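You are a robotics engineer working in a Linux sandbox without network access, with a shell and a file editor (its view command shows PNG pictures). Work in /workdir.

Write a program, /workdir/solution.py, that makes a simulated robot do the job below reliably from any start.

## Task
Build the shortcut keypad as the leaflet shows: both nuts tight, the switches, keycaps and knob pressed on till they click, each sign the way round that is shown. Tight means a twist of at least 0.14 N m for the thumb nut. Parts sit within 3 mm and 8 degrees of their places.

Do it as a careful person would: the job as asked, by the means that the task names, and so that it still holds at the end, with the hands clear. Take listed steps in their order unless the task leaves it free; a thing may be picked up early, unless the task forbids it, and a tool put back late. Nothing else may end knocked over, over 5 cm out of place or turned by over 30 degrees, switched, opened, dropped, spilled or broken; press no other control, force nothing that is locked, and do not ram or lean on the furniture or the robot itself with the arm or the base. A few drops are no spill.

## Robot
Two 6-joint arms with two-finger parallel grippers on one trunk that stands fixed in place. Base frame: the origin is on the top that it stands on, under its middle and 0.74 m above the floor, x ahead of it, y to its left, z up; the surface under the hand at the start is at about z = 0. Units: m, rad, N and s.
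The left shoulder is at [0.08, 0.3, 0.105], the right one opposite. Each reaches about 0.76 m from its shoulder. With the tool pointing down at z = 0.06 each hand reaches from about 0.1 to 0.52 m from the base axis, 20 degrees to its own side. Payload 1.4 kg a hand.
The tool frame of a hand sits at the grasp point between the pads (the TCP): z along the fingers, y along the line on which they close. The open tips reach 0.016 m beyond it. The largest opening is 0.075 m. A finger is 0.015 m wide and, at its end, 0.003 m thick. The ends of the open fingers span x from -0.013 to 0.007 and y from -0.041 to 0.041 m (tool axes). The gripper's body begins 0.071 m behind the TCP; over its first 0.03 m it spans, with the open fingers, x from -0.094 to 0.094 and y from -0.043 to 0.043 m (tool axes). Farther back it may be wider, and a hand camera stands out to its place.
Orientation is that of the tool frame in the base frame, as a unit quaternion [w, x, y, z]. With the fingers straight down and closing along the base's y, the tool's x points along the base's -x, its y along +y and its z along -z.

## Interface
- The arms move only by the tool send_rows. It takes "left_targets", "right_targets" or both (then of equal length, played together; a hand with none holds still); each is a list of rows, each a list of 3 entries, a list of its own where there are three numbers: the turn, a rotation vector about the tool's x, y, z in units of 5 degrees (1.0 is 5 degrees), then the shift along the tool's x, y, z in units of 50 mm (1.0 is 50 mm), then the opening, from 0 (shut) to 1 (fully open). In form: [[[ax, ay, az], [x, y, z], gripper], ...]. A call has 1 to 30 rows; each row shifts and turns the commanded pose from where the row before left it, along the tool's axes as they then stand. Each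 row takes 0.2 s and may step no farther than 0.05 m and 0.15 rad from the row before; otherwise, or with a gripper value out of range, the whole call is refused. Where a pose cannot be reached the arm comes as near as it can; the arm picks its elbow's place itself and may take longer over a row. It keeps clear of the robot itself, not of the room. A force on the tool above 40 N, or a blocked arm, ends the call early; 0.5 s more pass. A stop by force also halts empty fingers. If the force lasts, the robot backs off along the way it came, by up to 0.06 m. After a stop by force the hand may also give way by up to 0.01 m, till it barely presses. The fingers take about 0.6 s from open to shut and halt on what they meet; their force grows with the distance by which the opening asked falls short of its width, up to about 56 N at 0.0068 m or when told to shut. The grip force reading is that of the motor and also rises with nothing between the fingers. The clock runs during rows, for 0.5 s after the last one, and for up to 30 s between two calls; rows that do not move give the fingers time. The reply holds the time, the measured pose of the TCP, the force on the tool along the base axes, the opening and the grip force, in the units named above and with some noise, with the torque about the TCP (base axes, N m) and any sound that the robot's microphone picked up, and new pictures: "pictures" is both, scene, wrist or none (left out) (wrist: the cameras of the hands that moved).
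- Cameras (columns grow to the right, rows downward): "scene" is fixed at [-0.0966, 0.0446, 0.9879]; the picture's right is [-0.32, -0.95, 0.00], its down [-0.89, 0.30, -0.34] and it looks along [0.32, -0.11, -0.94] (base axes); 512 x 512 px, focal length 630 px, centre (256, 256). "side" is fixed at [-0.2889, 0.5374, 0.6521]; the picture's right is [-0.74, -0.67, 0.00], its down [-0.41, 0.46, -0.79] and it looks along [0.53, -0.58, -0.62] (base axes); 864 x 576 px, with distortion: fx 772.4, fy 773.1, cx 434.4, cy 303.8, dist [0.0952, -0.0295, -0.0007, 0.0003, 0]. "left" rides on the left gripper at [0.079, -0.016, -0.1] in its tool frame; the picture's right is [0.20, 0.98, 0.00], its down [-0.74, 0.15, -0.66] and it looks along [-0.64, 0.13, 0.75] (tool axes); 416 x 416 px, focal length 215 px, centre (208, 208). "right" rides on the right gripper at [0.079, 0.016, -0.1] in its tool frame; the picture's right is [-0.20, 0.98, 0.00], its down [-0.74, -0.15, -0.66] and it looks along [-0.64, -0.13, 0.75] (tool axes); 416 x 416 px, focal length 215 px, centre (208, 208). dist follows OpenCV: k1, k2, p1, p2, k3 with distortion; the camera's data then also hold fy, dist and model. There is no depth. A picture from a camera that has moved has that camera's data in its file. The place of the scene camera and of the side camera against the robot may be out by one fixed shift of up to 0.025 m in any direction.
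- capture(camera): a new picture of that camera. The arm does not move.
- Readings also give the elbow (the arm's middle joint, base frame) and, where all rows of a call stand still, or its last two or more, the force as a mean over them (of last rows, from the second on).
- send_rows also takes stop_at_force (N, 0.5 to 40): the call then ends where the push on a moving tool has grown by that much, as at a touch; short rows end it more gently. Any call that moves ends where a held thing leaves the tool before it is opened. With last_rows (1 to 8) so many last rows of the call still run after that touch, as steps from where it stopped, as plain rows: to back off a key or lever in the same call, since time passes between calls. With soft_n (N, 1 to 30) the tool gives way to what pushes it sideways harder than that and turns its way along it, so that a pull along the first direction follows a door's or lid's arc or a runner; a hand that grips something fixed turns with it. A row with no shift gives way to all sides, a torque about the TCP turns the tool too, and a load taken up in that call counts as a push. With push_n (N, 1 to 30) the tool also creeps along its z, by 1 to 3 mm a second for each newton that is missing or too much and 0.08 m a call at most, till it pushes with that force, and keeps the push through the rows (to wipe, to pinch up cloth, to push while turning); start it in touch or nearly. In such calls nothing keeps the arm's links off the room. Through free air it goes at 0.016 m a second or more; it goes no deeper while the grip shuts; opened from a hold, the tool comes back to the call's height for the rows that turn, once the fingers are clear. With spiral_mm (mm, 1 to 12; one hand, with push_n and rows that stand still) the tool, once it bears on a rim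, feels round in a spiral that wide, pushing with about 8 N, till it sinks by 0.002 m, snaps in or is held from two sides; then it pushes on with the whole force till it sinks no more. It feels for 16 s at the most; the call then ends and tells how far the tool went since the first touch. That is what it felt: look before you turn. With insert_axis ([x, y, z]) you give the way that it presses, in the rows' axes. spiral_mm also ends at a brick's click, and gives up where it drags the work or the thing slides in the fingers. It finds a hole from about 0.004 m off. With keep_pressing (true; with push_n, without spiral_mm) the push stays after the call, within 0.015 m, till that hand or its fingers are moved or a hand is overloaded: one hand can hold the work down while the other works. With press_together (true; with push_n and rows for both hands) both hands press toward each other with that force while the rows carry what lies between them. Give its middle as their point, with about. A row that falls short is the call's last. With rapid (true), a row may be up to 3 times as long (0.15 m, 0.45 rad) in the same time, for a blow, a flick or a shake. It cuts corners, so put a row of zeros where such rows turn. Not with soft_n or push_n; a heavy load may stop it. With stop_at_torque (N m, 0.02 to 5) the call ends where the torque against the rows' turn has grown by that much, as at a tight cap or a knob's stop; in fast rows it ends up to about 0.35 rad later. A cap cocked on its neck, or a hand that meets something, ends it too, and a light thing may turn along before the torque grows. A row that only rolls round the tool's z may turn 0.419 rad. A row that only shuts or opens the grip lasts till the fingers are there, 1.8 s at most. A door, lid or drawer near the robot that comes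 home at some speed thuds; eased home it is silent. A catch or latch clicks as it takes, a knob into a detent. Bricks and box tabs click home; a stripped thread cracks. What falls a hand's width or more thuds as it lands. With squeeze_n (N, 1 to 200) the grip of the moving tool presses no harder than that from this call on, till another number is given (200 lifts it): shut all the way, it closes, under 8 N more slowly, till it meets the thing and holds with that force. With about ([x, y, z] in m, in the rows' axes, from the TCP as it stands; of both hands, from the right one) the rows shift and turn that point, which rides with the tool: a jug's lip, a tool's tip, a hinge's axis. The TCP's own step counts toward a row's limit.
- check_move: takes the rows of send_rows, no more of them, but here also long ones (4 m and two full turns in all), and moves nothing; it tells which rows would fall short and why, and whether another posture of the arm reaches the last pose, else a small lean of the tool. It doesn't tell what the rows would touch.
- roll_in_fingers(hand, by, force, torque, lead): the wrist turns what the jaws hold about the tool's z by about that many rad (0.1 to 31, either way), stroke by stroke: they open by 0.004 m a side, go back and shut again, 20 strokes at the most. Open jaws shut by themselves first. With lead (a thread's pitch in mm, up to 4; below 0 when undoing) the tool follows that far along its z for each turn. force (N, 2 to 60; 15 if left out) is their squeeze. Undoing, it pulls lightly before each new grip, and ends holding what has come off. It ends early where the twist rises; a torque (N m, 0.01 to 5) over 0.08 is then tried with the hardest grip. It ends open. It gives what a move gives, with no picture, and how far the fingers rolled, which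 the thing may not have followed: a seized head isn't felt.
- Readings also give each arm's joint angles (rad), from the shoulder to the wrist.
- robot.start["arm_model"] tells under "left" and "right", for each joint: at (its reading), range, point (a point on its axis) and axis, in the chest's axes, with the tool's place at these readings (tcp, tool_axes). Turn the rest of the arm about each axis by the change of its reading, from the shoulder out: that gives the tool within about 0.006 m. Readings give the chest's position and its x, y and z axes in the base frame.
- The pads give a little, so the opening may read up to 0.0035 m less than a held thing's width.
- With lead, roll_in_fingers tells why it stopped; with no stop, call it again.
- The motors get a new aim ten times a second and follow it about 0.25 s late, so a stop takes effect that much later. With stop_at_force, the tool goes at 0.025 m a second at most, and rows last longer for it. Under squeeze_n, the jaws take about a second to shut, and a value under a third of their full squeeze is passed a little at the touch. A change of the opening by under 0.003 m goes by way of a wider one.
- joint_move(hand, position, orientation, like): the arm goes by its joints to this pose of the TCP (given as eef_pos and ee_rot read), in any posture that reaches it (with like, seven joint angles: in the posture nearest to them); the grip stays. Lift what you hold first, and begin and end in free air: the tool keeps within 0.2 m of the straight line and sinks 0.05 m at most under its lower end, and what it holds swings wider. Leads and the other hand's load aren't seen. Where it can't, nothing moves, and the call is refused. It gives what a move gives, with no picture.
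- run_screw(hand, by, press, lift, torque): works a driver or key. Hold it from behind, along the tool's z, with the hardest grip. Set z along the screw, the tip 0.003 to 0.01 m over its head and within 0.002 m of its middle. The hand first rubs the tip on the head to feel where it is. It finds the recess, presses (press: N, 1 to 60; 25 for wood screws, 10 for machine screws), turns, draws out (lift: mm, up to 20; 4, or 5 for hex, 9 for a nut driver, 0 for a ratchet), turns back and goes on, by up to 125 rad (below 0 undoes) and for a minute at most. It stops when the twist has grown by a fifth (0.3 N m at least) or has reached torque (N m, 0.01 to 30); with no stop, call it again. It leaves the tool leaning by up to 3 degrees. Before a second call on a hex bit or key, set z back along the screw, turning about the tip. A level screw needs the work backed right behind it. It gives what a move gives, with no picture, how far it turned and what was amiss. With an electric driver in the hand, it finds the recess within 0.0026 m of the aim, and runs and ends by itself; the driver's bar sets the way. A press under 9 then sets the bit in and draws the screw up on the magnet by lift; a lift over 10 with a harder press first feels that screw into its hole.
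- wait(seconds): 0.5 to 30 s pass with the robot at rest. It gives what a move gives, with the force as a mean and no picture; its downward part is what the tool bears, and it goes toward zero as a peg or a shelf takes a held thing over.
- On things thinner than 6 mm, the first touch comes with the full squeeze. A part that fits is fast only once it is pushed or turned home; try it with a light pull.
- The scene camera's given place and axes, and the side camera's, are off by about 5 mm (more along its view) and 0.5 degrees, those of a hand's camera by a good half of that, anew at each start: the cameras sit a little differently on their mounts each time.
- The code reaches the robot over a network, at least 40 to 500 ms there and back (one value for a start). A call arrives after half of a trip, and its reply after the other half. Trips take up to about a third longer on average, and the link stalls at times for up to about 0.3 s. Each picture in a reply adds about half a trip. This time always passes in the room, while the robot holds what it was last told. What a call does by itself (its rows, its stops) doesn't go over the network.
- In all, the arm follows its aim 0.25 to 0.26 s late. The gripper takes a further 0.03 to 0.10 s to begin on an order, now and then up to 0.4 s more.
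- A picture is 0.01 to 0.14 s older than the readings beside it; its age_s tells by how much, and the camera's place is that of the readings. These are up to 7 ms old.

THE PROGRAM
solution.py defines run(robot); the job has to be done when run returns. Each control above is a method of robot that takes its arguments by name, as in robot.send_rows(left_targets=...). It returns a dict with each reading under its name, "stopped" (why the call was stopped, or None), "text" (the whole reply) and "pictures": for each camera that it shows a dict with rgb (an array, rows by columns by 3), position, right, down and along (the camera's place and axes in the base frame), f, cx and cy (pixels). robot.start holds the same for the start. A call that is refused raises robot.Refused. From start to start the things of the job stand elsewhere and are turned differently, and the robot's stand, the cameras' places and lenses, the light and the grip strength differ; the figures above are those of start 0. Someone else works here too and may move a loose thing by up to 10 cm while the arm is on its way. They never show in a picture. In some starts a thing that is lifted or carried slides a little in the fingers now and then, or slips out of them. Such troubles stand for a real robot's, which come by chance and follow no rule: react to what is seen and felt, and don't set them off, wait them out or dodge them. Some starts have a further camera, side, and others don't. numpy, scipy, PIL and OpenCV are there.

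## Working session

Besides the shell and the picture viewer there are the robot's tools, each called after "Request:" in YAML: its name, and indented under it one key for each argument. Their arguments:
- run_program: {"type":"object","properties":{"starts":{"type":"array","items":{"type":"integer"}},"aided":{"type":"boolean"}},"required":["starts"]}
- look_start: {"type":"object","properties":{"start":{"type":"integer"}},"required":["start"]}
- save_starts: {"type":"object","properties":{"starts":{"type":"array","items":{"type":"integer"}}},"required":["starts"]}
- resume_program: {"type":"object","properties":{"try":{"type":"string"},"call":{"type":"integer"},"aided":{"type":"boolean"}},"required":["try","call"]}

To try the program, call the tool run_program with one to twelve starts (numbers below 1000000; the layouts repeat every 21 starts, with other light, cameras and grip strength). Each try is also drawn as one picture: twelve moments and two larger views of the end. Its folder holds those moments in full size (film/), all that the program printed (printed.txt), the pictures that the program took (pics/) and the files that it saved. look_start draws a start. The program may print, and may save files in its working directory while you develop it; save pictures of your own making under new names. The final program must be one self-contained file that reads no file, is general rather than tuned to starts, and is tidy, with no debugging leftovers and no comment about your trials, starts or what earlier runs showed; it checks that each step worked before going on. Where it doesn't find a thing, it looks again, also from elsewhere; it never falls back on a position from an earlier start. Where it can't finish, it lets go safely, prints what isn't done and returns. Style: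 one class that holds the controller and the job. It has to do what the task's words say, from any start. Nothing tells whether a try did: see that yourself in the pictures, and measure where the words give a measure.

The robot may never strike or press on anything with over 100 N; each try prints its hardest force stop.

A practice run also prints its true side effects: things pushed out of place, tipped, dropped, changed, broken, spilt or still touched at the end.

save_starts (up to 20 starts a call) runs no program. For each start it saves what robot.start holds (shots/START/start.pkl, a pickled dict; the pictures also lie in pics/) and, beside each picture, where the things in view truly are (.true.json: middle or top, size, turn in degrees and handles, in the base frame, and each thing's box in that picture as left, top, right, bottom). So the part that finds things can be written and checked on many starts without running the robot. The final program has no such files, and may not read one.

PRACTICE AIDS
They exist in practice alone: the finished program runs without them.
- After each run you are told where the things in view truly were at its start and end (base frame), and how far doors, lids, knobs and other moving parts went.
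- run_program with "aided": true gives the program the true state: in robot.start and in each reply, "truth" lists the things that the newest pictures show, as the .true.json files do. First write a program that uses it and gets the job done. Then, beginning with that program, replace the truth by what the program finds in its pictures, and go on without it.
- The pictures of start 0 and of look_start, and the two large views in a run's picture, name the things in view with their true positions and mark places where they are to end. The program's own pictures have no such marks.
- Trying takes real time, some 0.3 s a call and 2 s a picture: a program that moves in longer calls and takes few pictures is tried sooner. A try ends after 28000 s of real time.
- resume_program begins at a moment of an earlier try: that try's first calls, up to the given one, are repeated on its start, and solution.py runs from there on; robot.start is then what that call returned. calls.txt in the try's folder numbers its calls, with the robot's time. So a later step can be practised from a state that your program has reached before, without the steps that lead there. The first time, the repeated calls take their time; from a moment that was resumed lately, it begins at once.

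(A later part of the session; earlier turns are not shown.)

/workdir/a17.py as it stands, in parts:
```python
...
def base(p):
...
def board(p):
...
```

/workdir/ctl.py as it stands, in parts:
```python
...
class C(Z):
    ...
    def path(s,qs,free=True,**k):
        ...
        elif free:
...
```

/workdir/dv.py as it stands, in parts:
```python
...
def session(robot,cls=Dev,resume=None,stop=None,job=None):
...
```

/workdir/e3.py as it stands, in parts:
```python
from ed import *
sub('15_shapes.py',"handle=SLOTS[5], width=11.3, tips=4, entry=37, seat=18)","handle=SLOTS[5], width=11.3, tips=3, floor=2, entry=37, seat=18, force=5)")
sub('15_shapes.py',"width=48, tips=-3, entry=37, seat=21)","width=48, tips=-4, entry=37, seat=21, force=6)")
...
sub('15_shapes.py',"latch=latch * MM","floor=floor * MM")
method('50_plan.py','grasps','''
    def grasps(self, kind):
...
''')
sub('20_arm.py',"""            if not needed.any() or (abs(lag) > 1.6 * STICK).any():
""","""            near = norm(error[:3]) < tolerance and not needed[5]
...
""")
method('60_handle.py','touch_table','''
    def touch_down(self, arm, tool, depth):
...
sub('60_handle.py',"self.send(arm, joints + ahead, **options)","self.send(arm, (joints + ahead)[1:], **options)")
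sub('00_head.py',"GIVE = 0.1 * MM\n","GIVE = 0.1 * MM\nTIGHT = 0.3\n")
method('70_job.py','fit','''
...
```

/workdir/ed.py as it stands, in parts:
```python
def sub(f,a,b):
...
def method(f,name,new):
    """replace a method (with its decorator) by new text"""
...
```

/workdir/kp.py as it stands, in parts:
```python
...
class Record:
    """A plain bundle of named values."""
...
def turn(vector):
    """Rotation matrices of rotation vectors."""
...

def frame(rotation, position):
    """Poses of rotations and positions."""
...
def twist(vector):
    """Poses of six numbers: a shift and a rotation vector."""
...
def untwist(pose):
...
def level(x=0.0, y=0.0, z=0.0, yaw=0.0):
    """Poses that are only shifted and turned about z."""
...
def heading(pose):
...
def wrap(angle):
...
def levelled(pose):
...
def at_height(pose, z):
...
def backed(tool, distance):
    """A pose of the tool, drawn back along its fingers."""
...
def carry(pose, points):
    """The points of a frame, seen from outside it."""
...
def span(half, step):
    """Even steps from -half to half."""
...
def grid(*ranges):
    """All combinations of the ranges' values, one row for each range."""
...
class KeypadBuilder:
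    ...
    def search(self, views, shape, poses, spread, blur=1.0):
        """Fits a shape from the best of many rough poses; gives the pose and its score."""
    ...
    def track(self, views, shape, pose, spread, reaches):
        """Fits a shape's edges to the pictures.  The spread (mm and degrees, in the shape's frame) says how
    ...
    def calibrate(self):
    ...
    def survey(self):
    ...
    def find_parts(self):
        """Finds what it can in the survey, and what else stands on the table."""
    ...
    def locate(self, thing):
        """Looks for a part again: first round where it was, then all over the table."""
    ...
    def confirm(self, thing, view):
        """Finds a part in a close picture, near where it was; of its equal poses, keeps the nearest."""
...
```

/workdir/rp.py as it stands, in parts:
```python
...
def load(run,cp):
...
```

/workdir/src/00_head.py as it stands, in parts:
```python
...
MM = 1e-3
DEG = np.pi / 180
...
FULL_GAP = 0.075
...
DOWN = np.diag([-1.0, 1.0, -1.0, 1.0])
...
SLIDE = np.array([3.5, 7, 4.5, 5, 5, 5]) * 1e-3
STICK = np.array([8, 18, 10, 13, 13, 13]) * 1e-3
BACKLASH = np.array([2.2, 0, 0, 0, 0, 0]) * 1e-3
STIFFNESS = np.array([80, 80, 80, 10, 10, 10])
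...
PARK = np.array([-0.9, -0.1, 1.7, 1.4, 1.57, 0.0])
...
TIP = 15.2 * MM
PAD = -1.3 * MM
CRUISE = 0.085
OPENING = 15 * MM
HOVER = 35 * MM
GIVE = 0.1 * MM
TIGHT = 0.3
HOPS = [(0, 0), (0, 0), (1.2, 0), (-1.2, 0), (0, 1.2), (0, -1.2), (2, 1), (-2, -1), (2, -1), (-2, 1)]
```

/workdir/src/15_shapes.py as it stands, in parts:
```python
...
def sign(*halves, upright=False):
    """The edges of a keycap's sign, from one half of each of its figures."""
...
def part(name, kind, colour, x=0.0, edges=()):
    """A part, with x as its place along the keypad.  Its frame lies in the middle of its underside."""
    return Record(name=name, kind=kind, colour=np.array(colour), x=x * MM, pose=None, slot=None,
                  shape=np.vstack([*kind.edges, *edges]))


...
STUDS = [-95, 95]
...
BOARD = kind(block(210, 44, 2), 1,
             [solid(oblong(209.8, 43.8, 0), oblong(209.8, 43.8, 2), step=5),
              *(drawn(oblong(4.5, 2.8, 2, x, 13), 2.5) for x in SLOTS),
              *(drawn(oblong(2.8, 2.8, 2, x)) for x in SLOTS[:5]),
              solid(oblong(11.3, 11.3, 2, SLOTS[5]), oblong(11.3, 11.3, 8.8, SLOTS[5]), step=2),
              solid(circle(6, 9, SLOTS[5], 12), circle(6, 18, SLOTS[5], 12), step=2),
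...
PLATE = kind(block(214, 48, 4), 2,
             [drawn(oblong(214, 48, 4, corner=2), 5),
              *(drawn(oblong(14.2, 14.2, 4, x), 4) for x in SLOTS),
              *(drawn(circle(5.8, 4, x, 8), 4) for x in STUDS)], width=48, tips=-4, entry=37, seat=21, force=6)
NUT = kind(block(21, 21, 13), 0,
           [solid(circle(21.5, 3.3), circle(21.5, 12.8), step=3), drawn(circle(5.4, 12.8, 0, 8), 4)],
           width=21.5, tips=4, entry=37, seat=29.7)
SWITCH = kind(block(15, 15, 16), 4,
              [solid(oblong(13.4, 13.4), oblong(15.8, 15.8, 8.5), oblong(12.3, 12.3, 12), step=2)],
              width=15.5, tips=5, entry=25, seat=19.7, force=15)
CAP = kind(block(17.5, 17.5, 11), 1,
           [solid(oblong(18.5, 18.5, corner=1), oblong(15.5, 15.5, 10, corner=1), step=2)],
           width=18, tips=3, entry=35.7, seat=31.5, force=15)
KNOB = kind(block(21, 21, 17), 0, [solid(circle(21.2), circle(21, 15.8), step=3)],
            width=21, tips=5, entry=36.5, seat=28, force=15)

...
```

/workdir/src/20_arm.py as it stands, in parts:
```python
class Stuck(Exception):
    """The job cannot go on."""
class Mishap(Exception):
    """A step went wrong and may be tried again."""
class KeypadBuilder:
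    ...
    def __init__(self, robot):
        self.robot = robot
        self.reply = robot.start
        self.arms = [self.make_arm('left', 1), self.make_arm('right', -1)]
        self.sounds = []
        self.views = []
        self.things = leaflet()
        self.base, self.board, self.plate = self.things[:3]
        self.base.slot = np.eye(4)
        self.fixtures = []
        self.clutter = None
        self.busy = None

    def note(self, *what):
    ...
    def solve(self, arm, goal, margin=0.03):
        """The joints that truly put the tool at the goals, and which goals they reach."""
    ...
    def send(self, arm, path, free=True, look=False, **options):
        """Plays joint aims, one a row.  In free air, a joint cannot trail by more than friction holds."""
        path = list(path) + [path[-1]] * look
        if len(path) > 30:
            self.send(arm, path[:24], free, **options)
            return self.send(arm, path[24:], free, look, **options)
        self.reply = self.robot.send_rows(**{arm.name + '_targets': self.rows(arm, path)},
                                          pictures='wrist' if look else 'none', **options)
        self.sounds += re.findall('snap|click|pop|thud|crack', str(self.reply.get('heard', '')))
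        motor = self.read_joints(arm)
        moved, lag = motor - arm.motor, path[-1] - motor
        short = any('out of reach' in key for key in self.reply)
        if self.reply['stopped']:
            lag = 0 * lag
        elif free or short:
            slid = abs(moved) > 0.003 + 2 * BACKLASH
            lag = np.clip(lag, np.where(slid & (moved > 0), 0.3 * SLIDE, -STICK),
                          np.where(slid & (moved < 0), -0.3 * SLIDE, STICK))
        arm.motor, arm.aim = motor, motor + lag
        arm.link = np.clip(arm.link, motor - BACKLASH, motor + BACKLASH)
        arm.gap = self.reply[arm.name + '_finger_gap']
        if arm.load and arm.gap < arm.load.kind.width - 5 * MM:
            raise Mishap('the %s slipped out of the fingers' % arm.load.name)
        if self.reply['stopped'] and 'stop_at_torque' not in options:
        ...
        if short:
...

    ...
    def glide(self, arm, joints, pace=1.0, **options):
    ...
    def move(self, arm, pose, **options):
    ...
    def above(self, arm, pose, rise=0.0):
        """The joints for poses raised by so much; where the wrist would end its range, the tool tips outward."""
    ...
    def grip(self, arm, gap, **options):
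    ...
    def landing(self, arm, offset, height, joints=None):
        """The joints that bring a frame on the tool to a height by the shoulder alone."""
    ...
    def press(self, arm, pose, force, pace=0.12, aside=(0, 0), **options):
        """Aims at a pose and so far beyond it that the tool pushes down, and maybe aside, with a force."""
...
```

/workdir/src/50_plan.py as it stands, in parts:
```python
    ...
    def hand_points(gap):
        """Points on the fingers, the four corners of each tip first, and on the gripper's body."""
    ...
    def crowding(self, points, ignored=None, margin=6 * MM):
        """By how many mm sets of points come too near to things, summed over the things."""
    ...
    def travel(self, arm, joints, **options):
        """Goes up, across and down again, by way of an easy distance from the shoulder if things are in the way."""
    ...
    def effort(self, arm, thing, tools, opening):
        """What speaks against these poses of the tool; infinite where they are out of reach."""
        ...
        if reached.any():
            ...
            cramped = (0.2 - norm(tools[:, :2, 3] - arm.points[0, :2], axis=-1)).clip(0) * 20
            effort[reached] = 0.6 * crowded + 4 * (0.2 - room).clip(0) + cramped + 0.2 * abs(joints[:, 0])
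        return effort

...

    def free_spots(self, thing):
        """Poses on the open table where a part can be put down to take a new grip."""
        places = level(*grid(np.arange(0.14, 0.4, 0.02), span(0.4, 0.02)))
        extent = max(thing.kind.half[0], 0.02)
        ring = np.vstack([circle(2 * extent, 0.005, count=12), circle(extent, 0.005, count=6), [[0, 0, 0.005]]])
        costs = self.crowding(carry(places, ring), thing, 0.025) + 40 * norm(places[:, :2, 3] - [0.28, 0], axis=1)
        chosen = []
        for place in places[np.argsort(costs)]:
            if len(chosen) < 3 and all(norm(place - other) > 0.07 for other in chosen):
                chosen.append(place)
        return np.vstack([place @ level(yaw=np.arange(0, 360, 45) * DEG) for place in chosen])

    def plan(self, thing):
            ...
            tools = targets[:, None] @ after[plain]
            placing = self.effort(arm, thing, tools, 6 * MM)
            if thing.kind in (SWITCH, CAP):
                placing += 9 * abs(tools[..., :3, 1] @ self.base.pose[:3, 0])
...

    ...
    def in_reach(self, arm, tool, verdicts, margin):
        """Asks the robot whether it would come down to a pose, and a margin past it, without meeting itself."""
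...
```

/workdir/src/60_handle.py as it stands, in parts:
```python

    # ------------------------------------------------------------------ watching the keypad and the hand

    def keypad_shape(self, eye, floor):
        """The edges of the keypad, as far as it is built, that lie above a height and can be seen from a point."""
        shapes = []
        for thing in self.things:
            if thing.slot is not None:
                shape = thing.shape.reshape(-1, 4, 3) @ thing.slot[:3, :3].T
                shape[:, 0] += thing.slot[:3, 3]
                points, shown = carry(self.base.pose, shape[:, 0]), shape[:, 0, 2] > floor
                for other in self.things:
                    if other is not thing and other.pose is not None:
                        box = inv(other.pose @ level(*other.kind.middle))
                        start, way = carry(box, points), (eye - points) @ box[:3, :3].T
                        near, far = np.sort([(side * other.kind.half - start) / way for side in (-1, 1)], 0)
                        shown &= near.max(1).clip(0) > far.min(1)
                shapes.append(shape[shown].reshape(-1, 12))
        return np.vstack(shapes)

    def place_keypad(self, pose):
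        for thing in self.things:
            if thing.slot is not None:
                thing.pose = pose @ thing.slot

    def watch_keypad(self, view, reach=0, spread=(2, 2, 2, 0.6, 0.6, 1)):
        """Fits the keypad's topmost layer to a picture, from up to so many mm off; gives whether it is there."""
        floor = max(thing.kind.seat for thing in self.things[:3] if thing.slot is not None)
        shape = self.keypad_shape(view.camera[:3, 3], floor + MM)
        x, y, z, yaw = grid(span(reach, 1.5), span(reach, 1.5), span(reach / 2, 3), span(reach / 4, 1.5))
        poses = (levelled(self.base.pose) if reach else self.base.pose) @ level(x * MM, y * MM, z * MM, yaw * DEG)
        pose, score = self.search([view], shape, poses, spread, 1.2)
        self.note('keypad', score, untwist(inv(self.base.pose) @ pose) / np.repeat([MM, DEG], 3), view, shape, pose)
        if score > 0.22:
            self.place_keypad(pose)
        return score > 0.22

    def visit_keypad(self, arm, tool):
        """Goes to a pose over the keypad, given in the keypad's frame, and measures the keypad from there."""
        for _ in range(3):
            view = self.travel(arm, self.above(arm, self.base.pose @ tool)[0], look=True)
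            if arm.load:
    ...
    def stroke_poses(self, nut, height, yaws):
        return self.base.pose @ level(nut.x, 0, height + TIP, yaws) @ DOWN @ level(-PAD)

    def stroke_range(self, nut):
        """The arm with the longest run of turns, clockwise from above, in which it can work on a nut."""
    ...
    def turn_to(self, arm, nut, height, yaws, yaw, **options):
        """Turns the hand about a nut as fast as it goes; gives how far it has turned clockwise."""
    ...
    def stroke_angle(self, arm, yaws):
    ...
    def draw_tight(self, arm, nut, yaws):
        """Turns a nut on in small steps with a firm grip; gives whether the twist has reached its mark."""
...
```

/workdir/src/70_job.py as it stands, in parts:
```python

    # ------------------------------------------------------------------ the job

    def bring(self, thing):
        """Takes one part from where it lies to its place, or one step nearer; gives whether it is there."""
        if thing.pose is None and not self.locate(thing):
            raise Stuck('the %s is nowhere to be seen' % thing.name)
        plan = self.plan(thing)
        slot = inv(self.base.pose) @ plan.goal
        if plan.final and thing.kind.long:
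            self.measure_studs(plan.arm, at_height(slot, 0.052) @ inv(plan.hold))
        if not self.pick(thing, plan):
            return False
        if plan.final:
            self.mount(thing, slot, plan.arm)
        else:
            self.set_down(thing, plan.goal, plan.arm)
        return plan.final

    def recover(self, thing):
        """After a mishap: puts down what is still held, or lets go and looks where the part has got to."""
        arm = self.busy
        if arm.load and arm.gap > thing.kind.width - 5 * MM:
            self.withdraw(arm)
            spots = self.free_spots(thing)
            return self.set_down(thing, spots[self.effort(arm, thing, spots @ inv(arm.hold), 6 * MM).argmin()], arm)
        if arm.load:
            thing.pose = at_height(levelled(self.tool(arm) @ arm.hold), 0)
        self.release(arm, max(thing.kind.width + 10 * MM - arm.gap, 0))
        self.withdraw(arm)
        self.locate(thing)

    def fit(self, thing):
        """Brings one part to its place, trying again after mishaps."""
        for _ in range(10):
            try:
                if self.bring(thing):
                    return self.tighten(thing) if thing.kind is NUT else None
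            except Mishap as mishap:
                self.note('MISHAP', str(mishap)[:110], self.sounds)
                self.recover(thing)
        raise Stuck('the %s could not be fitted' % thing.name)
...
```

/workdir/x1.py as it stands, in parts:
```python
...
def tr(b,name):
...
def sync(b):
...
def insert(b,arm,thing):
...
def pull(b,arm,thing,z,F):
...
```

```bash
cd /workdir
cat ed.py; cat mk.sh lv.sh; python3 - <<'E'
import pickle,glob,collections
c=collections.Counter()
for f in glob.glob('runs/04*/log.pkl')+glob.glob('runs/05*/log.pkl'):
    for n,k,r in pickle.load(open(f,'rb')):
        if r.get('heard'): c[n,str(r['heard'])]+=1
        if r.get('stopped'): c['stopped',str(r['stopped'])[:60]]+=1
print(c)
E
```

```text
def sub(f,a,b):
    f='/workdir/src/'+f;s=open(f).read(); assert s.count(a)==1,(f,s.count(a),a); open(f,'w').write(s.replace(a,b))
def method(f,name,new):
    """replace a method (with its decorator) by new text"""
    import re
    f='/workdir/src/'+f;s=open(f).read();m=re.search(r'(    @staticmethod\n)?    def %s\(.*?\n(?=\n    (def |@|# ---)|\n\ndef |\Z)'%name,s,re.S);assert m,name
    open(f,'w').write(s[:m.start()]+(new.strip('\n')+'\n' if new else '')+s[m.end()+(not new):])
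#!/bin/sh
cd /workdir; cat src/*.py > kp.py; python3 -m pyflakes kp.py 2>/dev/null; python3 -c "import kp"
#!/bin/sh
# lv.sh run [grep -v pattern]
for r in runs/$1; do echo "== $r"; grep -v -E "trim|^ |${2:-xxx}" $r/log.txt | sed 's/-0\.0/0/g; s/ 0\.0\b/ 0/g' | cut -c1-130; done
Counter({('send_rows', 'snap'): 46, ('send_rows', 'pop'): 24, ('stopped', 'stopped in row 3 (left hand): the torque grew by the amount '): 6, ('stopped', 'stopped in row 3 (right hand): the torque grew by the amount'): 2, ('stopped', 'stopped in row 3 (left hand): the force on the tool passed i'): 2, ('stopped', 'stopped in row 8 (left hand): the torque grew by the amount '): 2, ('stopped', 'stopped in row 5 (left hand): the torque grew by the amount '): 1, ('stopped', 'stopped in row 2 (left hand): the torque grew by the amount '): 1, ('stopped', 'stopped in row 4 (left hand): the torque grew by the amount '): 1, ('stopped', 'stopped in row 4 (left hand): the force on the tool passed i'): 1, ('stopped', 'stopped in row 3 (right hand): the force on the tool passed '): 1, ('stopped', 'stopped in row 1 (right hand): the held thing left the tool;'): 1, ('stopped', 'stopped in row 2 (right hand): the held thing left the tool;'): 1, ('stopped', 'stopped in row 14 (left hand): the held thing left the tool;'): 1, ('send_rows', 'pop, snap'): 1})
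```

```bash
cd /workdir; cp -r src src_old6; cat > e4.py <<'E'
from ed import *
method('20_arm.py','trim','''
    def hover(self, arm, offset, goal, rise, **options):
        """Goes to where the shoulder alone has to sink by so much to bring a frame on the tool to the goal."""
        joints = self.above(arm, goal @ inv(offset))[0]
        return self.glide(arm, self.landing(arm, offset, goal[2, 3] + rise, joints), **options)

    def trim(self, arm, offset, goal, tolerance, rise=0.0, band=2 * MM, lever=0.0):
        """Nudges single joints past their friction till a frame on the tool would sink onto the goal, from a
        rise that is right within a band.  A turn about z counts by how far it moves the end of the lever."""
        for _ in range(10):
            joints = self.landing(arm, offset, goal[2, 3])
            pose, jacobian = self.tool(arm, joints) @ offset, self.jacobian(arm, joints, offset)
            error = np.r_[(goal - pose)[:3, 3], 0, 0, wrap(heading(goal) - heading(pose))]
            askew = abs(error[5]) * lever > 2 * tolerance
            step, used = np.zeros(6), [0, 1, 2] + [5] * bool(askew)
            if askew or norm(error[:2]) > tolerance:
                step[used] = np.linalg.solve(jacobian[np.ix_(used, used)], error[used])
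                step[:3] *= abs(step[:3]) * norm(jacobian[:2, :3], axis=0) * [1, 0, 1] > 0.7 * tolerance
            lift = self.landing(arm, offset, goal[2, 3] + rise, arm.link + step)[1] - arm.link[1]
            step[1] = lift * (abs(lift * jacobian[2, 1]) > band)
            way, lag = np.sign(step), arm.aim - arm.motor
            self.note('  trim', error[[0, 1, 5]] / MM, lift * jacobian[2, 1] / MM, step / MM, lag / MM)
            if not step.any() or (way * lag > 2.2 * STICK).any():
                break
            slack = way * (arm.link - arm.motor) + BACKLASH
            nudge = np.maximum(way * lag + np.maximum(0.6 * abs(step), 0.3 * SLIDE), SLIDE + slack + abs(step))
            self.send(arm, [arm.motor + np.where(step, way * nudge, lag * [1, 0.3, 0.3, 0.3, 0.3, 0.3])], free=False)
''')
method('20_arm.py','sink','''
    def sink(self, arm, offset, height, force=0.0):
        """Takes a frame on the tool to a height, and so far beyond that it would push with a force.  Only the
        shoulder moves, so that friction keeps the other joints as they are."""
        height -= force * (self.jacobian(arm, arm.link, offset)[2, 1] ** 2 / STIFFNESS[1] + 0.45 * MM)
        start = arm.motor + (arm.aim - arm.motor) * [0.6, 1, 0, 0.3, 0.3, 0.3]
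        end, shoulder = start.copy(), self.landing(arm, offset, height)[1]
        end[1] = shoulder + SLIDE[1] * np.sign(shoulder - arm.link[1])
        count = int(abs(height - (self.tool(arm) @ offset)[2, 3]) / (3.5 * MM)) + 2
        self.send(arm, np.linspace(start, end, count), free=False)

    def descend(self, arm, offset, height, past):
        """Sinks till a frame on the tool bears on what it should meet at a height, or is so far past it; gives
        how far past it has got."""
        for force in np.arange(4, 20, 2.5):
            self.sink(arm, offset, height, force)
            push = self.reply[arm.name + '_wrist_force'][2]
            sunk = height - (self.tool(arm) @ offset)[2, 3] - GIVE * push
            if push > 3.3 or sunk > past:
                break
        self.note('descend', sunk / MM, force, push)
        return sunk
''')
sub('20_arm.py','''        self.sounds += re.findall('snap|click|pop|thud|crack', str(self.reply.get('heard', '')))
''','''        self.sounds += re.findall(r'\\w+', self.reply.get('heard') or '')
''')
sub('00_head.py','''PAD = -1.3 * MM
''','''PAD = -1.3 * MM
TIPS = np.array([[-1, 0, 0, PAD], [0, 1, 0, 0], [0, 0, -1, TIP], [0, 0, 0, 1]])
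LOOKOUT = 52 * MM
LEAN = 9 * DEG
''')
sub('15_shapes.py','width=15.5, tips=5, entry=25, seat=19.7, force=15)','width=15.5, tips=6.4, entry=25, seat=19.7, force=11)')
sub('15_shapes.py','entry=35.7, seat=31.5, force=15)','entry=35.3, seat=31.5, force=8)')
sub('15_shapes.py','entry=36.5, seat=28, force=15)','entry=36, seat=26, force=12)')
sub('15_shapes.py','pose=None, slot=None,','pose=None, slot=None, done=False,')
sub('20_arm.py','self.base.slot = np.eye(4)','self.base.slot, self.base.done = np.eye(4), True')
open('src/60_handle.py','w').write('''
    # ------------------------------------------------------------------ watching the keypad and the hand

    def keypad_shape(self, eye, floor, pivot=np.eye(4)):
        """The edges of the keypad, as far as it is built, that lie above a height and can be seen from a point.
        They are given in a frame on the keypad."""
        shapes = []
        for thing in self.things:
            if thing.slot is not None:
                shape = thing.shape.reshape(-1, 4, 3) @ thing.slot[:3, :3].T
                shape[:, 0] += thing.slot[:3, 3]
                points, shown = carry(self.base.pose, shape[:, 0]), shape[:, 0, 2] > floor
                for other in self.things:
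                    if other is not thing and other.pose is not None:
                        box = inv(other.pose @ level(*other.kind.middle))
                        start, way = carry(box, points), (eye - points) @ box[:3, :3].T
                        near, far = np.sort([(side * other.kind.half - start) / way for side in (-1, 1)], 0)
                        shown &= near.max(1).clip(0) > far.min(1)
                shape[:, 0] -= pivot[:3, 3]
                shapes.append(shape[shown].reshape(-1, 12))
        return np.vstack(shapes)

    def place_keypad(self, pose):
        for thing in self.things:
            if thing.slot is not None:
                thing.pose = pose @ thing.slot

    def watch_keypad(self, view, reach=0, depth=0.2):
        """Fits the keypad's topmost layer to a picture, from up to so many mm aside and in depth; gives whether
        it is there."""
        floor = max(thing.kind.seat for thing in self.things[:3] if thing.slot is not None)
        pivot = level((inv(self.base.pose) @ view.tool)[0, 3], 0, PLATE.seat + PLATE.top)
        shape = self.keypad_shape(view.camera[:3, 3], floor + MM, pivot)
        if len(shape) < 20:
            return False
        x, y, z, yaw = grid(span(reach, 1.5), span(reach, 1.5), span(depth, 3), span(reach / 4, 1.5))
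        poses = levelled(self.base.pose @ pivot) @ level(x * MM, y * MM, z * MM * (depth > 1), yaw * DEG)
        pose, score = self.search([view], shape, poses, [2, 2, depth, 0.4, 0.3, 1], 1.2)
        self.note('keypad', score, untwist(inv(self.base.pose @ pivot) @ pose) / np.repeat([MM, DEG], 3), view, shape, pose)
        if score > 0.22:
            self.place_keypad(pose @ inv(pivot))
        return score > 0.22

    def visit_keypad(self, arm, tool, depth=0.2):
        """Goes to a pose over the keypad, given in the keypad's frame, and measures the keypad from there."""
        for _ in range(3):
            view = self.travel(arm, self.above(arm, self.base.pose @ tool)[0], look=True)
            if arm.load:
                self.watch_load(view)
            if self.watch_keypad(view, 7.5, depth) or self.watch_keypad(view, 12, 4):
                return view
            whole = Record(**{**vars(self.base), 'shape': self.keypad_shape(self.base.pose[:3, 3] + [0, 0, 0.3], 0)})
            if not self.locate(whole):
                break
            self.place_keypad(whole.pose)
        raise Stuck('the keypad is nowhere to be seen')

    def measure_studs(self, arm, tool):
        """Measures the keypad with an empty hand: from its middle, where both studs show, and from a pose where
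        a long part will hide them."""
        arm.opening = 1.0
        middle = frame(tool[:3, :3], [*tool[:2, 0] * 0.02, tool[2, 3] + 0.01])
        views = [self.visit_keypad(arm, middle, 3), self.move(arm, self.base.pose @ tool, look=True)]
        floor = 14 * MM if self.board.slot is None else BOARD.seat + MM
        shape = self.keypad_shape(views[0].camera[:3, 3], floor)
        pose = self.track(views, shape, levelled(self.base.pose), [3, 3, 3, 0.6, 0.6, 1], (2, 2, 1.5, 1.5))
        self.note('studs', untwist(inv(self.base.pose) @ pose) / np.repeat([MM, DEG], 3), pose[2, 3] / MM, views[0], shape, pose)
        self.place_keypad(self.track(views[1:], shape, pose, [1, 1, 0.2, 0.1, 0.1, 0.1], (1.5, 1.5)))
        self.note('studs', untwist(inv(pose) @ self.base.pose) / np.repeat([MM, DEG], 3), views[1], shape, self.base.pose)

    def watch_load(self, view):
        """Fits the held part to a picture; it may have slid along the fingers or swung about the pads' axis."""
        arm = view.arm
        thing, across = arm.load, level(yaw=heading(inv(arm.hold)))
        pose, long = view.tool @ arm.hold @ across, arm.load.kind.long
        shape = (thing.shape.reshape(-1, 4, 3) @ across[:3, :3]).reshape(-1, 12)
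        z, pitch = grid(span(5, 1), span(8, 2) if long else span(24, 12))
        pads = level(*(inv(pose) @ view.tool @ level(PAD, 0, TIP - 3 * MM))[:3, 3])
        poses = pose @ pads @ twist(np.outer(z, [0, 0, MM, 0, 0, 0]) + np.outer(pitch, [0, 0, 0, 0, DEG, 0])) @ inv(pads)
        fitted, score = self.search([view], shape, poses, [2, 1, 3, 3, 3, 2] if long else [0.4, 0.3, 1.5, 0.5, 0.7, 0.7])
        change = untwist(inv(pose) @ fitted)
        self.note('load', score, change / np.repeat([MM, DEG], 3), view, shape, fitted)
        if long or norm(change[:3]) > 1.5 * MM or norm(change[3:]) > 6 * DEG:
            arm.hold = inv(view.tool) @ fitted @ inv(across)
        thing.pose = view.tool @ arm.hold

    @staticmethod
    def deeper(view, pose, depth):
        """The shift that takes a pose so much farther down along the line of sight."""
        sight = (pose - view.camera)[:3, 3]
        return level(*sight * depth / -sight[2])

    # ------------------------------------------------------------------ picking up and putting down

    def tips(self, arm):
        """A frame on the tool at the lowest corner of its fingers."""
        corners = self.hand_points(arm.gap)[:8]
        return level(*corners[carry(self.tool(arm), corners)[:, 2].argmin()])

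    def pick(self, thing, plan):
        """Looks at a part from close by and grips it.  Gives False if it has to be planned anew."""
        arm, kind, planned = plan.arm, thing.kind, thing.pose
        arm.opening = (kind.width + OPENING) / FULL_GAP
        view = self.travel(arm, self.above(arm, backed(planned @ plan.grasp, HOVER))[0], look=True)
        if not self.confirm(thing, view):
            self.locate(thing)
            return False
        turned = untwist(inv(planned) @ thing.pose)[3:] / [5, 5, 20]
        if abs(turned).max() > DEG or not self.in_reach(arm, thing.pose @ plan.grasp, {}, MM):
            return False
        view = self.straddle(thing, plan, view)
        spread = [2, 2, 2 if kind is PLATE else 0.3, *([2, 1, 1] if kind.long else [0.1, 0.1, 3])]
        pose, score = self.search([view], thing.shape, thing.pose @ level(*grid(span(3, 1), span(3, 1)) * MM), spread)
        self.note('before', score, untwist(inv(thing.pose) @ pose) / np.repeat([MM, DEG], 3), view, thing.shape, pose)
        self.grip(arm, 0, squeeze_n=40)
        self.note('gap', arm.gap / MM, (inv(view.tool) @ pose - plan.hold)[:3, 3] / MM)
        if abs(arm.gap - kind.width + MM) > 2.5 * MM:
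            raise Mishap('the fingers missed the %s' % thing.name)
        arm.load, arm.hold = thing, self.settled(inv(view.tool) @ pose, plan.hold, kind)
        self.move(arm, backed(view.tool, HOVER), pace=0.5)
        return True

    def straddle(self, thing, plan, view):
        """Brings the open fingers down beside a part, feeling how deep it lies; gives a picture from there."""
        arm, kind = plan.arm, thing.kind
        clear = backed(thing.pose @ plan.grasp, min(kind.top - kind.tips + 6 * MM, 15 * MM))
        self.move(arm, clear)
        self.trim(arm, np.eye(4), clear, 2 * MM, band=4 * MM)
        self.move(arm, backed(thing.pose @ plan.grasp, 3 * MM), pace=0.3)
        if kind is not PLATE:
            floor = thing.pose @ level(kind.handle, 0, kind.floor)
            sunk = self.descend(arm, self.tips(arm), floor[2, 3], 15 * MM)
            if abs(sunk) > 9 * MM:
                raise Mishap('the fingers do not come down beside the %s' % thing.name)
            thing.pose = self.deeper(view, floor, sunk) @ thing.pose
            self.sink(arm, np.eye(4), (thing.pose @ plan.grasp)[2, 3])
        grasp = thing.pose @ plan.grasp
        grasp = level(z=max(-(grasp @ self.tips(arm))[2, 3], 0) * (kind is PLATE)) @ grasp
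        self.trim(arm, np.eye(4), grasp, 1.5 * MM, band=(0.9 if kind is SWITCH else 1.5) * MM, lever=kind.half[0])
        return self.send(arm, [arm.aim], free=False, look=True)

    @staticmethod
    def settled(found, planned, kind):
        """Where a part comes to lie in the hand when the pads have centred it and set it straight."""
        handle = level(kind.handle, 0, kind.tips + 4 * MM) if kind is not PLATE else level(inv(planned)[0, 3])
        shift = (found @ handle - planned @ handle)[:3, 3] * [1, 0, 1]
        return frame(np.eye(3), shift) @ planned

    def release(self, arm, room=10 * MM):
        """Takes the push off and opens the fingers."""
        arm.load, arm.opening = None, min((arm.gap + room) / FULL_GAP, 1)
        self.send(arm, [arm.motor], free=False)

    def withdraw(self, arm):
        self.move(arm, backed(self.tool(arm), 25 * MM), pace=0.4)

    def set_down(self, thing, goal, arm):
        """Puts the held part on the table."""
        tool = goal @ inv(arm.hold)
        self.travel(arm, self.above(arm, tool, 15 * MM)[0])
        self.press(arm, tool, 6)
        self.send(arm, [arm.motor], free=False)
        thing.pose = at_height(levelled(self.tool(arm) @ arm.hold), 0)
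        self.release(arm)
        self.withdraw(arm)

    # ------------------------------------------------------------------ putting parts on the keypad

    def touch(self, arm, spot, gap=0.0):
        """Brings the empty fingertips down on a spot of the keypad, whose depth a picture leaves in doubt;
        gives whether they have met it at about the right height."""
        arm.opening = gap / FULL_GAP
        view = self.visit_keypad(arm, at_height(spot, max(LOOKOUT, spot[2, 3] + 18 * MM)) @ inv(TIPS))
        goal = self.base.pose @ spot
        self.hover(arm, TIPS, goal, 8 * MM, pace=0.5)
        self.trim(arm, TIPS, goal, 1.2 * MM, 8 * MM, 4 * MM)
        sunk = self.descend(arm, TIPS, goal[2, 3], 7 * MM)
        if abs(sunk) < 7 * MM:
            self.place_keypad(self.deeper(view, goal, sunk) @ self.base.pose)
        return abs(sunk) < 7 * MM

    def held(self, arm):
        """The pose of the held part on the keypad."""
        return inv(self.base.pose) @ self.tool(arm) @ arm.hold

    def bear(self, arm, pose, force, aside=(0, 0)):
        """Presses the held part toward a pose on the keypad."""
        self.press(arm, self.base.pose @ pose @ inv(arm.hold), force, aside=self.base.pose[:2, :2] @ aside)
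        self.note('bear', force, untwist(inv(pose) @ self.held(arm)) / np.repeat([MM, DEG], 3), self.reply[arm.name + '_wrist_force'][2])

    def align(self, arm, pose):
        """Brings the held part to where it would sink onto a pose on the keypad."""
        kind = arm.load.kind
        rise = (10 if kind.long else 6) * MM
        view = self.hover(arm, arm.hold, self.base.pose @ pose, rise, pace=0.5, look=not kind.long)
        if view:
            arm.load.pose = view.tool @ arm.hold
            self.watch_keypad(view)
        self.trim(arm, arm.hold, self.base.pose @ pose, 0.4 * MM, rise, 0.4 * rise, kind.half[0] * bool(kind.turns))
        self.note('aligned', untwist(inv(pose) @ self.held(arm)) / np.repeat([MM, DEG], 3))

    def slide_in(self, arm, aim, way):
        """Dips one corner of a leaning switch into its hole, slides it into the hole's corner and sets it
        upright; gives whether it has gone in."""
        leaning = at_height(aim, SWITCH.entry)
        leaning[:3, :3] = turn(np.cross([0, 0, LEAN], [*way, 0])) @ aim[:3, :3]
        self.align(arm, level(*way * -2.4 * MM) @ leaning)
        self.sink(arm, arm.hold, (self.base.pose @ leaning)[2, 3], 2)
        self.bear(arm, at_height(leaning, 23 * MM), 1.5, 3 * way)
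        self.bear(arm, at_height(aim, 22 * MM), 1, 0.5 * way)
        self.bear(arm, level(*self.held(arm)[:2, 3], aim[2, 3], heading(aim)), SWITCH.force)
        return 'snap' in self.sounds or self.held(arm)[2, 3] + GIVE * SWITCH.force < 22 * MM

    def slip_on(self, arm, aim):
        """Lowers the held part over its studs, stem or shaft for as long as it follows; gives whether it has
        gone on."""
        kind = arm.load.kind
        self.align(arm, at_height(aim, kind.entry))
        sunk = self.descend(arm, arm.hold, (self.base.pose @ at_height(aim, kind.entry))[2, 3], 4 * MM)
        self.note('sunk', untwist(inv(at_height(aim, kind.entry)) @ self.held(arm)) / np.repeat([MM, DEG], 3))
        if sunk < 2.5 * MM and kind not in (CAP, KNOB):
            return False
        ends = np.outer(STUDS, [MM * kind.long, 0, 0])
        for height in np.arange(kind.entry - 10 * MM, kind.seat + 3 * MM, -5 * MM) if kind.long else []:
            self.bear(arm, level(*self.held(arm)[:2, 3], height, heading(aim)), 1)
            if carry(self.held(arm), ends)[:, 2].max() > height + 7 * MM:
                return False
        self.bear(arm, level(*self.held(arm)[:2, 3], kind.seat, heading(aim)), kind.force)
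        if kind in (CAP, KNOB):
            return 'snap' in self.sounds
        return carry(self.held(arm), ends)[:, 2].max() < kind.entry - (8 if kind.long else 4) * MM

    def mount(self, thing, slot, arm):
        """Brings the held part over its place and offers it, a little aside each time, till it goes in."""
        lookout = at_height(slot, LOOKOUT) @ inv(arm.hold)
        if thing.kind.long:
            self.watch_load(self.travel(arm, self.above(arm, self.base.pose @ lookout)[0], look=True))
        else:
            self.visit_keypad(arm, lookout)
        self.listen()
        for (x, y), way in zip(HOPS, itertools.cycle(DIAGONALS)):
            aim = level(x * MM, y * MM) @ slot
            if self.slide_in(arm, aim, way) if thing.kind is SWITCH else self.slip_on(arm, aim):
                break
            self.send(arm, [arm.motor], free=False)
            clear = level(*self.held(arm)[:2, 3], thing.kind.entry + 8 * MM, heading(slot))
            self.watch_load(self.move(arm, self.base.pose @ clear @ inv(arm.hold), look=True, pace=0.3))
        else:
            raise Mishap('the %s does not go in' % thing.name)
        self.send(arm, [arm.motor], free=False)
        self.note('eased', untwist(inv(slot) @ self.held(arm)) / np.repeat([MM, DEG], 3), self.sounds)
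        self.release(arm)
        thing.slot, thing.pose = slot, self.base.pose @ slot
        self.withdraw(arm)
        self.note('left', self.sounds)

    def listen(self):
        """Begins anew to listen, but keeps in mind if a part has sprung out."""
        self.sprung |= 'pop' in self.sounds
        self.sounds = []

    def press_on(self, thing, x, gap, force, aside=(0, 0)):
        """Presses on a part of the keypad with the fingertips; gives whether it stood as high as it should."""
        spots = level(x, 0, thing.slot[2, 3] + (thing.kind.floor or thing.kind.top), np.arange(0, 360, 15) * DEG)
        tools, verdicts = self.base.pose @ spots @ inv(TIPS), {}
        options = [(cost + (arm is not self.busy) + 3 * abs(spot[1, 0]), arm, spot, tool) for arm in self.arms
                   for cost, spot, tool in zip(self.effort(arm, thing, tools, gap - thing.kind.width), spots, tools)]
        for cost, arm, spot, tool in sorted(options, key=lambda option: option[0]):
            if cost < np.inf and self.in_reach(arm, tool, verdicts, 3 * MM):
                met = self.touch(arm, spot, gap)
                if met:
                    self.press(arm, self.tool(arm), force, aside=self.base.pose[:2, :2] @ aside)
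                    self.note('press_on', (inv(self.base.pose @ spot) @ self.tool(arm) @ TIPS)[:3, 3] / MM, self.reply[arm.name + '_wrist_force'], self.sounds)
                    self.send(arm, [arm.motor], free=False)
                self.withdraw(arm)
                self.note('off', self.sounds)
                return met
        raise Stuck('no hand can press on the %s' % thing.name)

    def press_home(self, thing):
        return self.press_on(thing, thing.x, 0, thing.kind.force + 2)

    def make_fast(self, things):
        """Presses parts home again if one of them has sprung out.  Switches keep springing out where the nuts
        clamp the plate off its middle, so the nuts are then eased while the switches set it right."""
        for attempt in range(4):
            self.listen()
            if not self.sprung:
                return
            self.sprung = False
            nuts = self.things[3:5] if attempt and things[0].kind is SWITCH else []
            for nut in nuts:
                self.loosen(nut)
            for thing in things:
                self.press_home(thing)
            for nut in nuts:
                self.tighten(nut, 6.5)
        raise Stuck('the %s or one of its like keeps springing out' % things[0].name)

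    # ------------------------------------------------------------------ the nuts

    def stroke_poses(self, nut, height, yaws):
        return self.base.pose @ level(nut.x, 0, height, yaws) @ inv(TIPS)

'''+open('src_old6/60_handle.py').read().split("return self.base.pose @ level(nut.x, 0, height + TIP, yaws) @ DOWN @ level(-PAD)\n\n")[1])
method('60_handle.py','tighten','''
    def reach_round(self, nut):
        """Brings open fingers round a nut on its stud; gives the arm and the turns in which it can work."""
        arm, yaws = self.stroke_range(nut)
        if not self.touch(arm, level(nut.x, 0, nut.slot[2, 3] + NUT.top, yaws.mean())):
            raise Mishap('the %s is not on its stud' % nut.name)
        over = self.stroke_poses(nut, 0.049, yaws.mean())
        self.move(arm, over, pace=0.3)
        self.grip(arm, NUT.width + 12 * MM)
        self.trim(arm, np.eye(4), over, 1.5 * MM, band=4 * MM)
        self.move(arm, self.stroke_poses(nut, 0.032, yaws.mean()), pace=0.5)
        return arm, yaws

    def tighten(self, nut, turns=0.0):
        """Runs a nut down its stud stroke by stroke, from so many turns on, and then draws it tight."""
        arm, yaws = self.reach_round(nut)
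        while turns < 10:
            height = max(0.032 - turns * 0.5 * MM, 0.029)
            self.turn_to(arm, nut, height, yaws, yaws[0])
            self.grip(arm, 0, squeeze_n=10)
            gap = arm.gap
            if gap < NUT.width - 5 * MM:
                raise Mishap('the %s is not on its stud' % nut.name)
            turns += self.turn_to(arm, nut, height, yaws, yaws[-1], free=False, stop_at_torque=0.1) / (2 * np.pi)
            stopped = self.reply['stopped']
            self.note('stroke', turns, gap / MM, (inv(self.stroke_poses(nut, height, self.stroke_angle(arm, yaws))) @ self.tool(arm))[:3, 3] / MM, self.reply[arm.name + '_ft_torque'][2] * 100, bool(stopped))
            self.release(arm, 12 * MM)
            if (stopped or turns > 6.5) and self.draw_tight(arm, nut, yaws):
                nut.slot = at_height(nut.slot, PLATE.seat + PLATE.top)
                return self.withdraw(arm)
        raise Stuck('the %s does not get tight' % nut.name)

    def loosen(self, nut):
        """Turns a nut back by about half a turn."""
        arm, yaws = self.reach_round(nut)
        for _ in range(int(np.ceil(160 * DEG / np.ptp(yaws)))):
            self.turn_to(arm, nut, 0.029, yaws, yaws[-1])
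            self.grip(arm, 0, squeeze_n=40)
            self.turn_to(arm, nut, 0.029, yaws, yaws[0], free=False)
            self.release(arm, 12 * MM)
        self.withdraw(arm)
''')
sub('00_head.py','HOPS = ','DIAGONALS = np.array([[1, 1], [-1, -1], [1, -1], [-1, 1]]) / np.sqrt(2)\nDRAG = 3\nHOPS = ')
sub('20_arm.py','        self.sounds = []\n','        self.sounds = []\n        self.sprung = False\n')
open('src/70_job.py','w').write('''
    # ------------------------------------------------------------------ the job

    def bring(self, thing):
        """Takes one part from where it lies to its place, or one step nearer; gives whether it is there."""
        if thing.pose is None and not self.locate(thing):
            raise Stuck('the %s is nowhere to be seen' % thing.name)
        plan = self.plan(thing)
        slot = inv(self.base.pose) @ plan.goal
        if plan.final and thing.kind.long:
            self.measure_studs(plan.arm, at_height(slot, LOOKOUT) @ inv(plan.hold))
        elif plan.final:
            spot = level(thing.x, 0, thing.kind.entry, heading(slot @ inv(plan.hold) @ TIPS))
            self.touch(plan.arm, spot, 22 * MM * (thing.kind is SWITCH))
            self.withdraw(plan.arm)
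        if not self.pick(thing, plan):
            return False
        if plan.final:
            self.mount(thing, slot, plan.arm)
        else:
            self.set_down(thing, plan.goal, plan.arm)
        return plan.final

    def finish(self, thing):
        """Does what a part needs once it is in its place, and so checks that it is."""
        if thing.kind is NUT:
            return self.tighten(thing)
        if thing.kind.long:
            fits = all(self.press_on(thing, x, 26 * MM, 3, (0, -DRAG)) for x in (-0.088, 0.088))
        else:
            fits = 'snap' in self.sounds or (self.press_home(thing) and 'snap' in self.sounds)
        if not fits:
            thing.slot = None
            raise Mishap('the %s does not sit in its place' % thing.name)

    def recover(self, thing):
        """After a mishap: puts down what is still held, or lets go and looks where the part has got to."""
        arm = self.busy
        if arm.load and arm.gap > thing.kind.width - 5 * MM:
            self.withdraw(arm)
            spots = self.free_spots(thing)
            return self.set_down(thing, spots[self.effort(arm, thing, spots @ inv(arm.hold), 6 * MM).argmin()], arm)
        if arm.load:
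            thing.pose = at_height(levelled(self.tool(arm) @ arm.hold), 0)
        self.release(arm, max(thing.kind.width + 10 * MM - arm.gap, 0))
        self.withdraw(arm)
        if thing.slot is None:
            self.locate(thing)

    def fit(self, thing):
        """Brings one part to its place, trying again after mishaps."""
        for _ in range(10):
            try:
                if thing.slot is not None or self.bring(thing):
                    self.finish(thing)
                    thing.done = True
                    return
            except Mishap as mishap:
                self.note('MISHAP', str(mishap)[:110], self.sounds)
                self.recover(thing)
        raise Stuck('the %s could not be fitted' % thing.name)

    def build(self):
        if not self.views:
            self.survey()
            self.calibrate()
            self.find_parts()
        for kind in (BOARD, PLATE, NUT, SWITCH, CAP, KNOB):
            things = [thing for thing in self.things if thing.kind is kind]
            for thing in things:
                if not thing.done:
                    self.note('checkpoint', thing.name)
                    self.fit(thing)
            if kind in (SWITCH, CAP, KNOB):
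                self.note('checkpoint', 'fast', things[0].name)
                self.make_fast(things)
        if self.busy:
            self.travel(self.busy, PARK)
        self.note('DONE')
''')
method('50_plan.py','free_spots','''
    def free_spots(self, thing):
        """Poses on the open table where a part can be put down to take a new grip."""
        poses = level(*grid(np.arange(0.14, 0.4, 0.02), span(0.4, 0.02), 0, np.arange(0, 360, 45) * DEG))
        outline = grid(*(span(half + 0.012, 0.018) for half in thing.kind.half[:2]), 0.005).T
        costs = self.crowding(carry(poses, outline), thing, 0.025) + 40 * norm(poses[:, :2, 3] - [0.28, 0], axis=1)
        chosen = []
        for pose in poses[np.argsort(costs)]:
            if len(chosen) < 24 and all(norm(pose - other) > 0.07 for other in chosen):
                chosen.append(pose)
        return np.array(chosen)
''')
sub('50_plan.py','''            effort[reached] = 0.6 * crowded + 4 * (0.2 - room).clip(0) + cramped + 0.2 * abs(joints[:, 0])''',
'''            stretched = 8 * (1.2 - joints[:, 2]).clip(0)
            effort[reached] = 0.6 * crowded + 4 * (0.2 - room).clip(0) + cramped + stretched + 0.2 * abs(joints[:, 0])''')
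sub('50_plan.py','''            placing = self.effort(arm, thing, tools, 6 * MM)
''','''            placing = sum(self.effort(arm, thing, level(z=rise) @ tools, 6 * MM)
                          for rise in (0, thing.kind.entry - thing.kind.seat))
''')
E
python3 e4.py && ./mk.sh; grep -n "placing += 9" src/50_plan.py
```

```text
126:                placing += 9 * abs(tools[..., :3, 1] @ self.base.pose[:3, 0])
```

```bash
cd /workdir; cat > solution.py <<'E'
import sys;sys.path.insert(0,'/workdir')
from x1 import *
def job(b):
    sync(b);arm=b.arms[0];red,blue,yellow,green,brown,nut,teal,knob=[b.things[i] for i in (5,6,7,8,9,3,10,15)]
    b.sprung=False
    for t in b.things: t.done=t.slot is not None
    b.loosen(nut)
    b.touch(arm,level(.06,0,.036));b.press(arm,b.tool(arm),3,aside=b.base.pose[:2,:2]@[0,-3]);b.send(arm,[arm.motor],free=False);b.withdraw(arm)
    for x in (.075,-.06): b.press_on(b.plate,x,26*MM,3,(0,-3))
    b.tighten(nut,6.5)
    for t in (red,brown,teal):
        b.note('checkpoint',t.name);b.fit(t);b.note('STATE',b.sounds,b.sprung,tr(b,t.name.split()[0]))
        if t.kind is SWITCH: b.press_home(t)
    pull(b,arm,teal,.036,[2,3,4,5,7,10,13]);b.note('RED',tr(b,'red'),tr(b,'teal'));b.press_home(teal)
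def run(robot): session(robot,resume=('043_start68','second_nut'),job=job)
E
```

```text
(no output)
```

Request:
resume_program:
  try: "043_start68"
  call: 398
  aided: true

```text
start 68: the program ran to its end; ended at 1026 s after 274 calls; force stops 0; side effects: none; picture: runs/052_start68/film.png
truly, at the start (base frame, m): keypad base middle [0.226, 0.323, 0.019], turned -85.0 degrees; circuit board middle [0.166, 0.101, 0.009], turned -148.0 degrees; switch plate middle [0.44, 0.339, 0.012], turned -89.0 degrees; thumb nut middle [0.312, 0.394, 0.007], turned -63.0 degrees; thumb nut middle [0.329, 0.445, 0.007], turned 32.0 degrees; red key switch middle [0.363, 0.407, 0.008], turned 175.0 degrees; blue key switch middle [0.269, 0.542, 0.008], turned 44.0 degrees; yellow key switch middle [0.028, 0.488, 0.008], turned 165.0 degrees; green key switch middle [0.416, 0.571, 0.008], turned -122.0 degrees; brown key switch middle [0.143, 0.243, 0.008], turned 34.0 degrees; teal keycap middle [0.381, 0.151, 0.006], turned -118.0 degrees; orange keycap middle [0.413, 0.023, 0.006], turned 80.0 degrees; purple keycap middle [0.302, 0.027, 0.006], turned -105.0 degrees; pink keycap middle [0.11, 0.376, 0.006], turned 3.0 degrees; cream keycap middle [0.435, 0.146, 0.006], turned -101.0 degrees; knurled knob middle [0.336, 0.145, 0.009], turned -81.0 degrees
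truly, at the end (base frame, m): keypad base middle [0.227, 0.323, 0.019], turned -83.0 degrees; circuit board middle [0.234, 0.324, 0.027], turned -83.0 degrees; switch plate middle [0.234, 0.324, 0.023], turned -83.0 degrees; thumb nut middle [0.207, 0.17, 0.01], turned -169.0 degrees; thumb nut middle [0.222, 0.418, 0.032], turned -2.0 degrees; red key switch middle [0.227, 0.384, 0.028], turned 97.0 degrees; blue key switch middle [0.269, 0.542, 0.008], turned 44.0 degrees; yellow key switch middle [0.028, 0.488, 0.008], turned 165.0 degrees; green key switch middle [0.416, 0.571, 0.008], turned -122.0 degrees; brown key switch middle [0.238, 0.289, 0.028], turned 97.0 degrees; teal keycap middle [0.227, 0.384, 0.037], turned -81.0 degrees; purple keycap middle [0.302, 0.027, 0.006], turned -105.0 degrees; pink keycap middle [0.11, 0.376, 0.006], turned 3.0 degrees; cream keycap middle [0.435, 0.146, 0.006], turned -101.0 degrees; knurled knob middle [0.336, 0.145, 0.009], turned -81.0 degrees; amplifier chassis middle [0.31, -0.42, 0.054], turned -90.0 degrees
cpu 15
```

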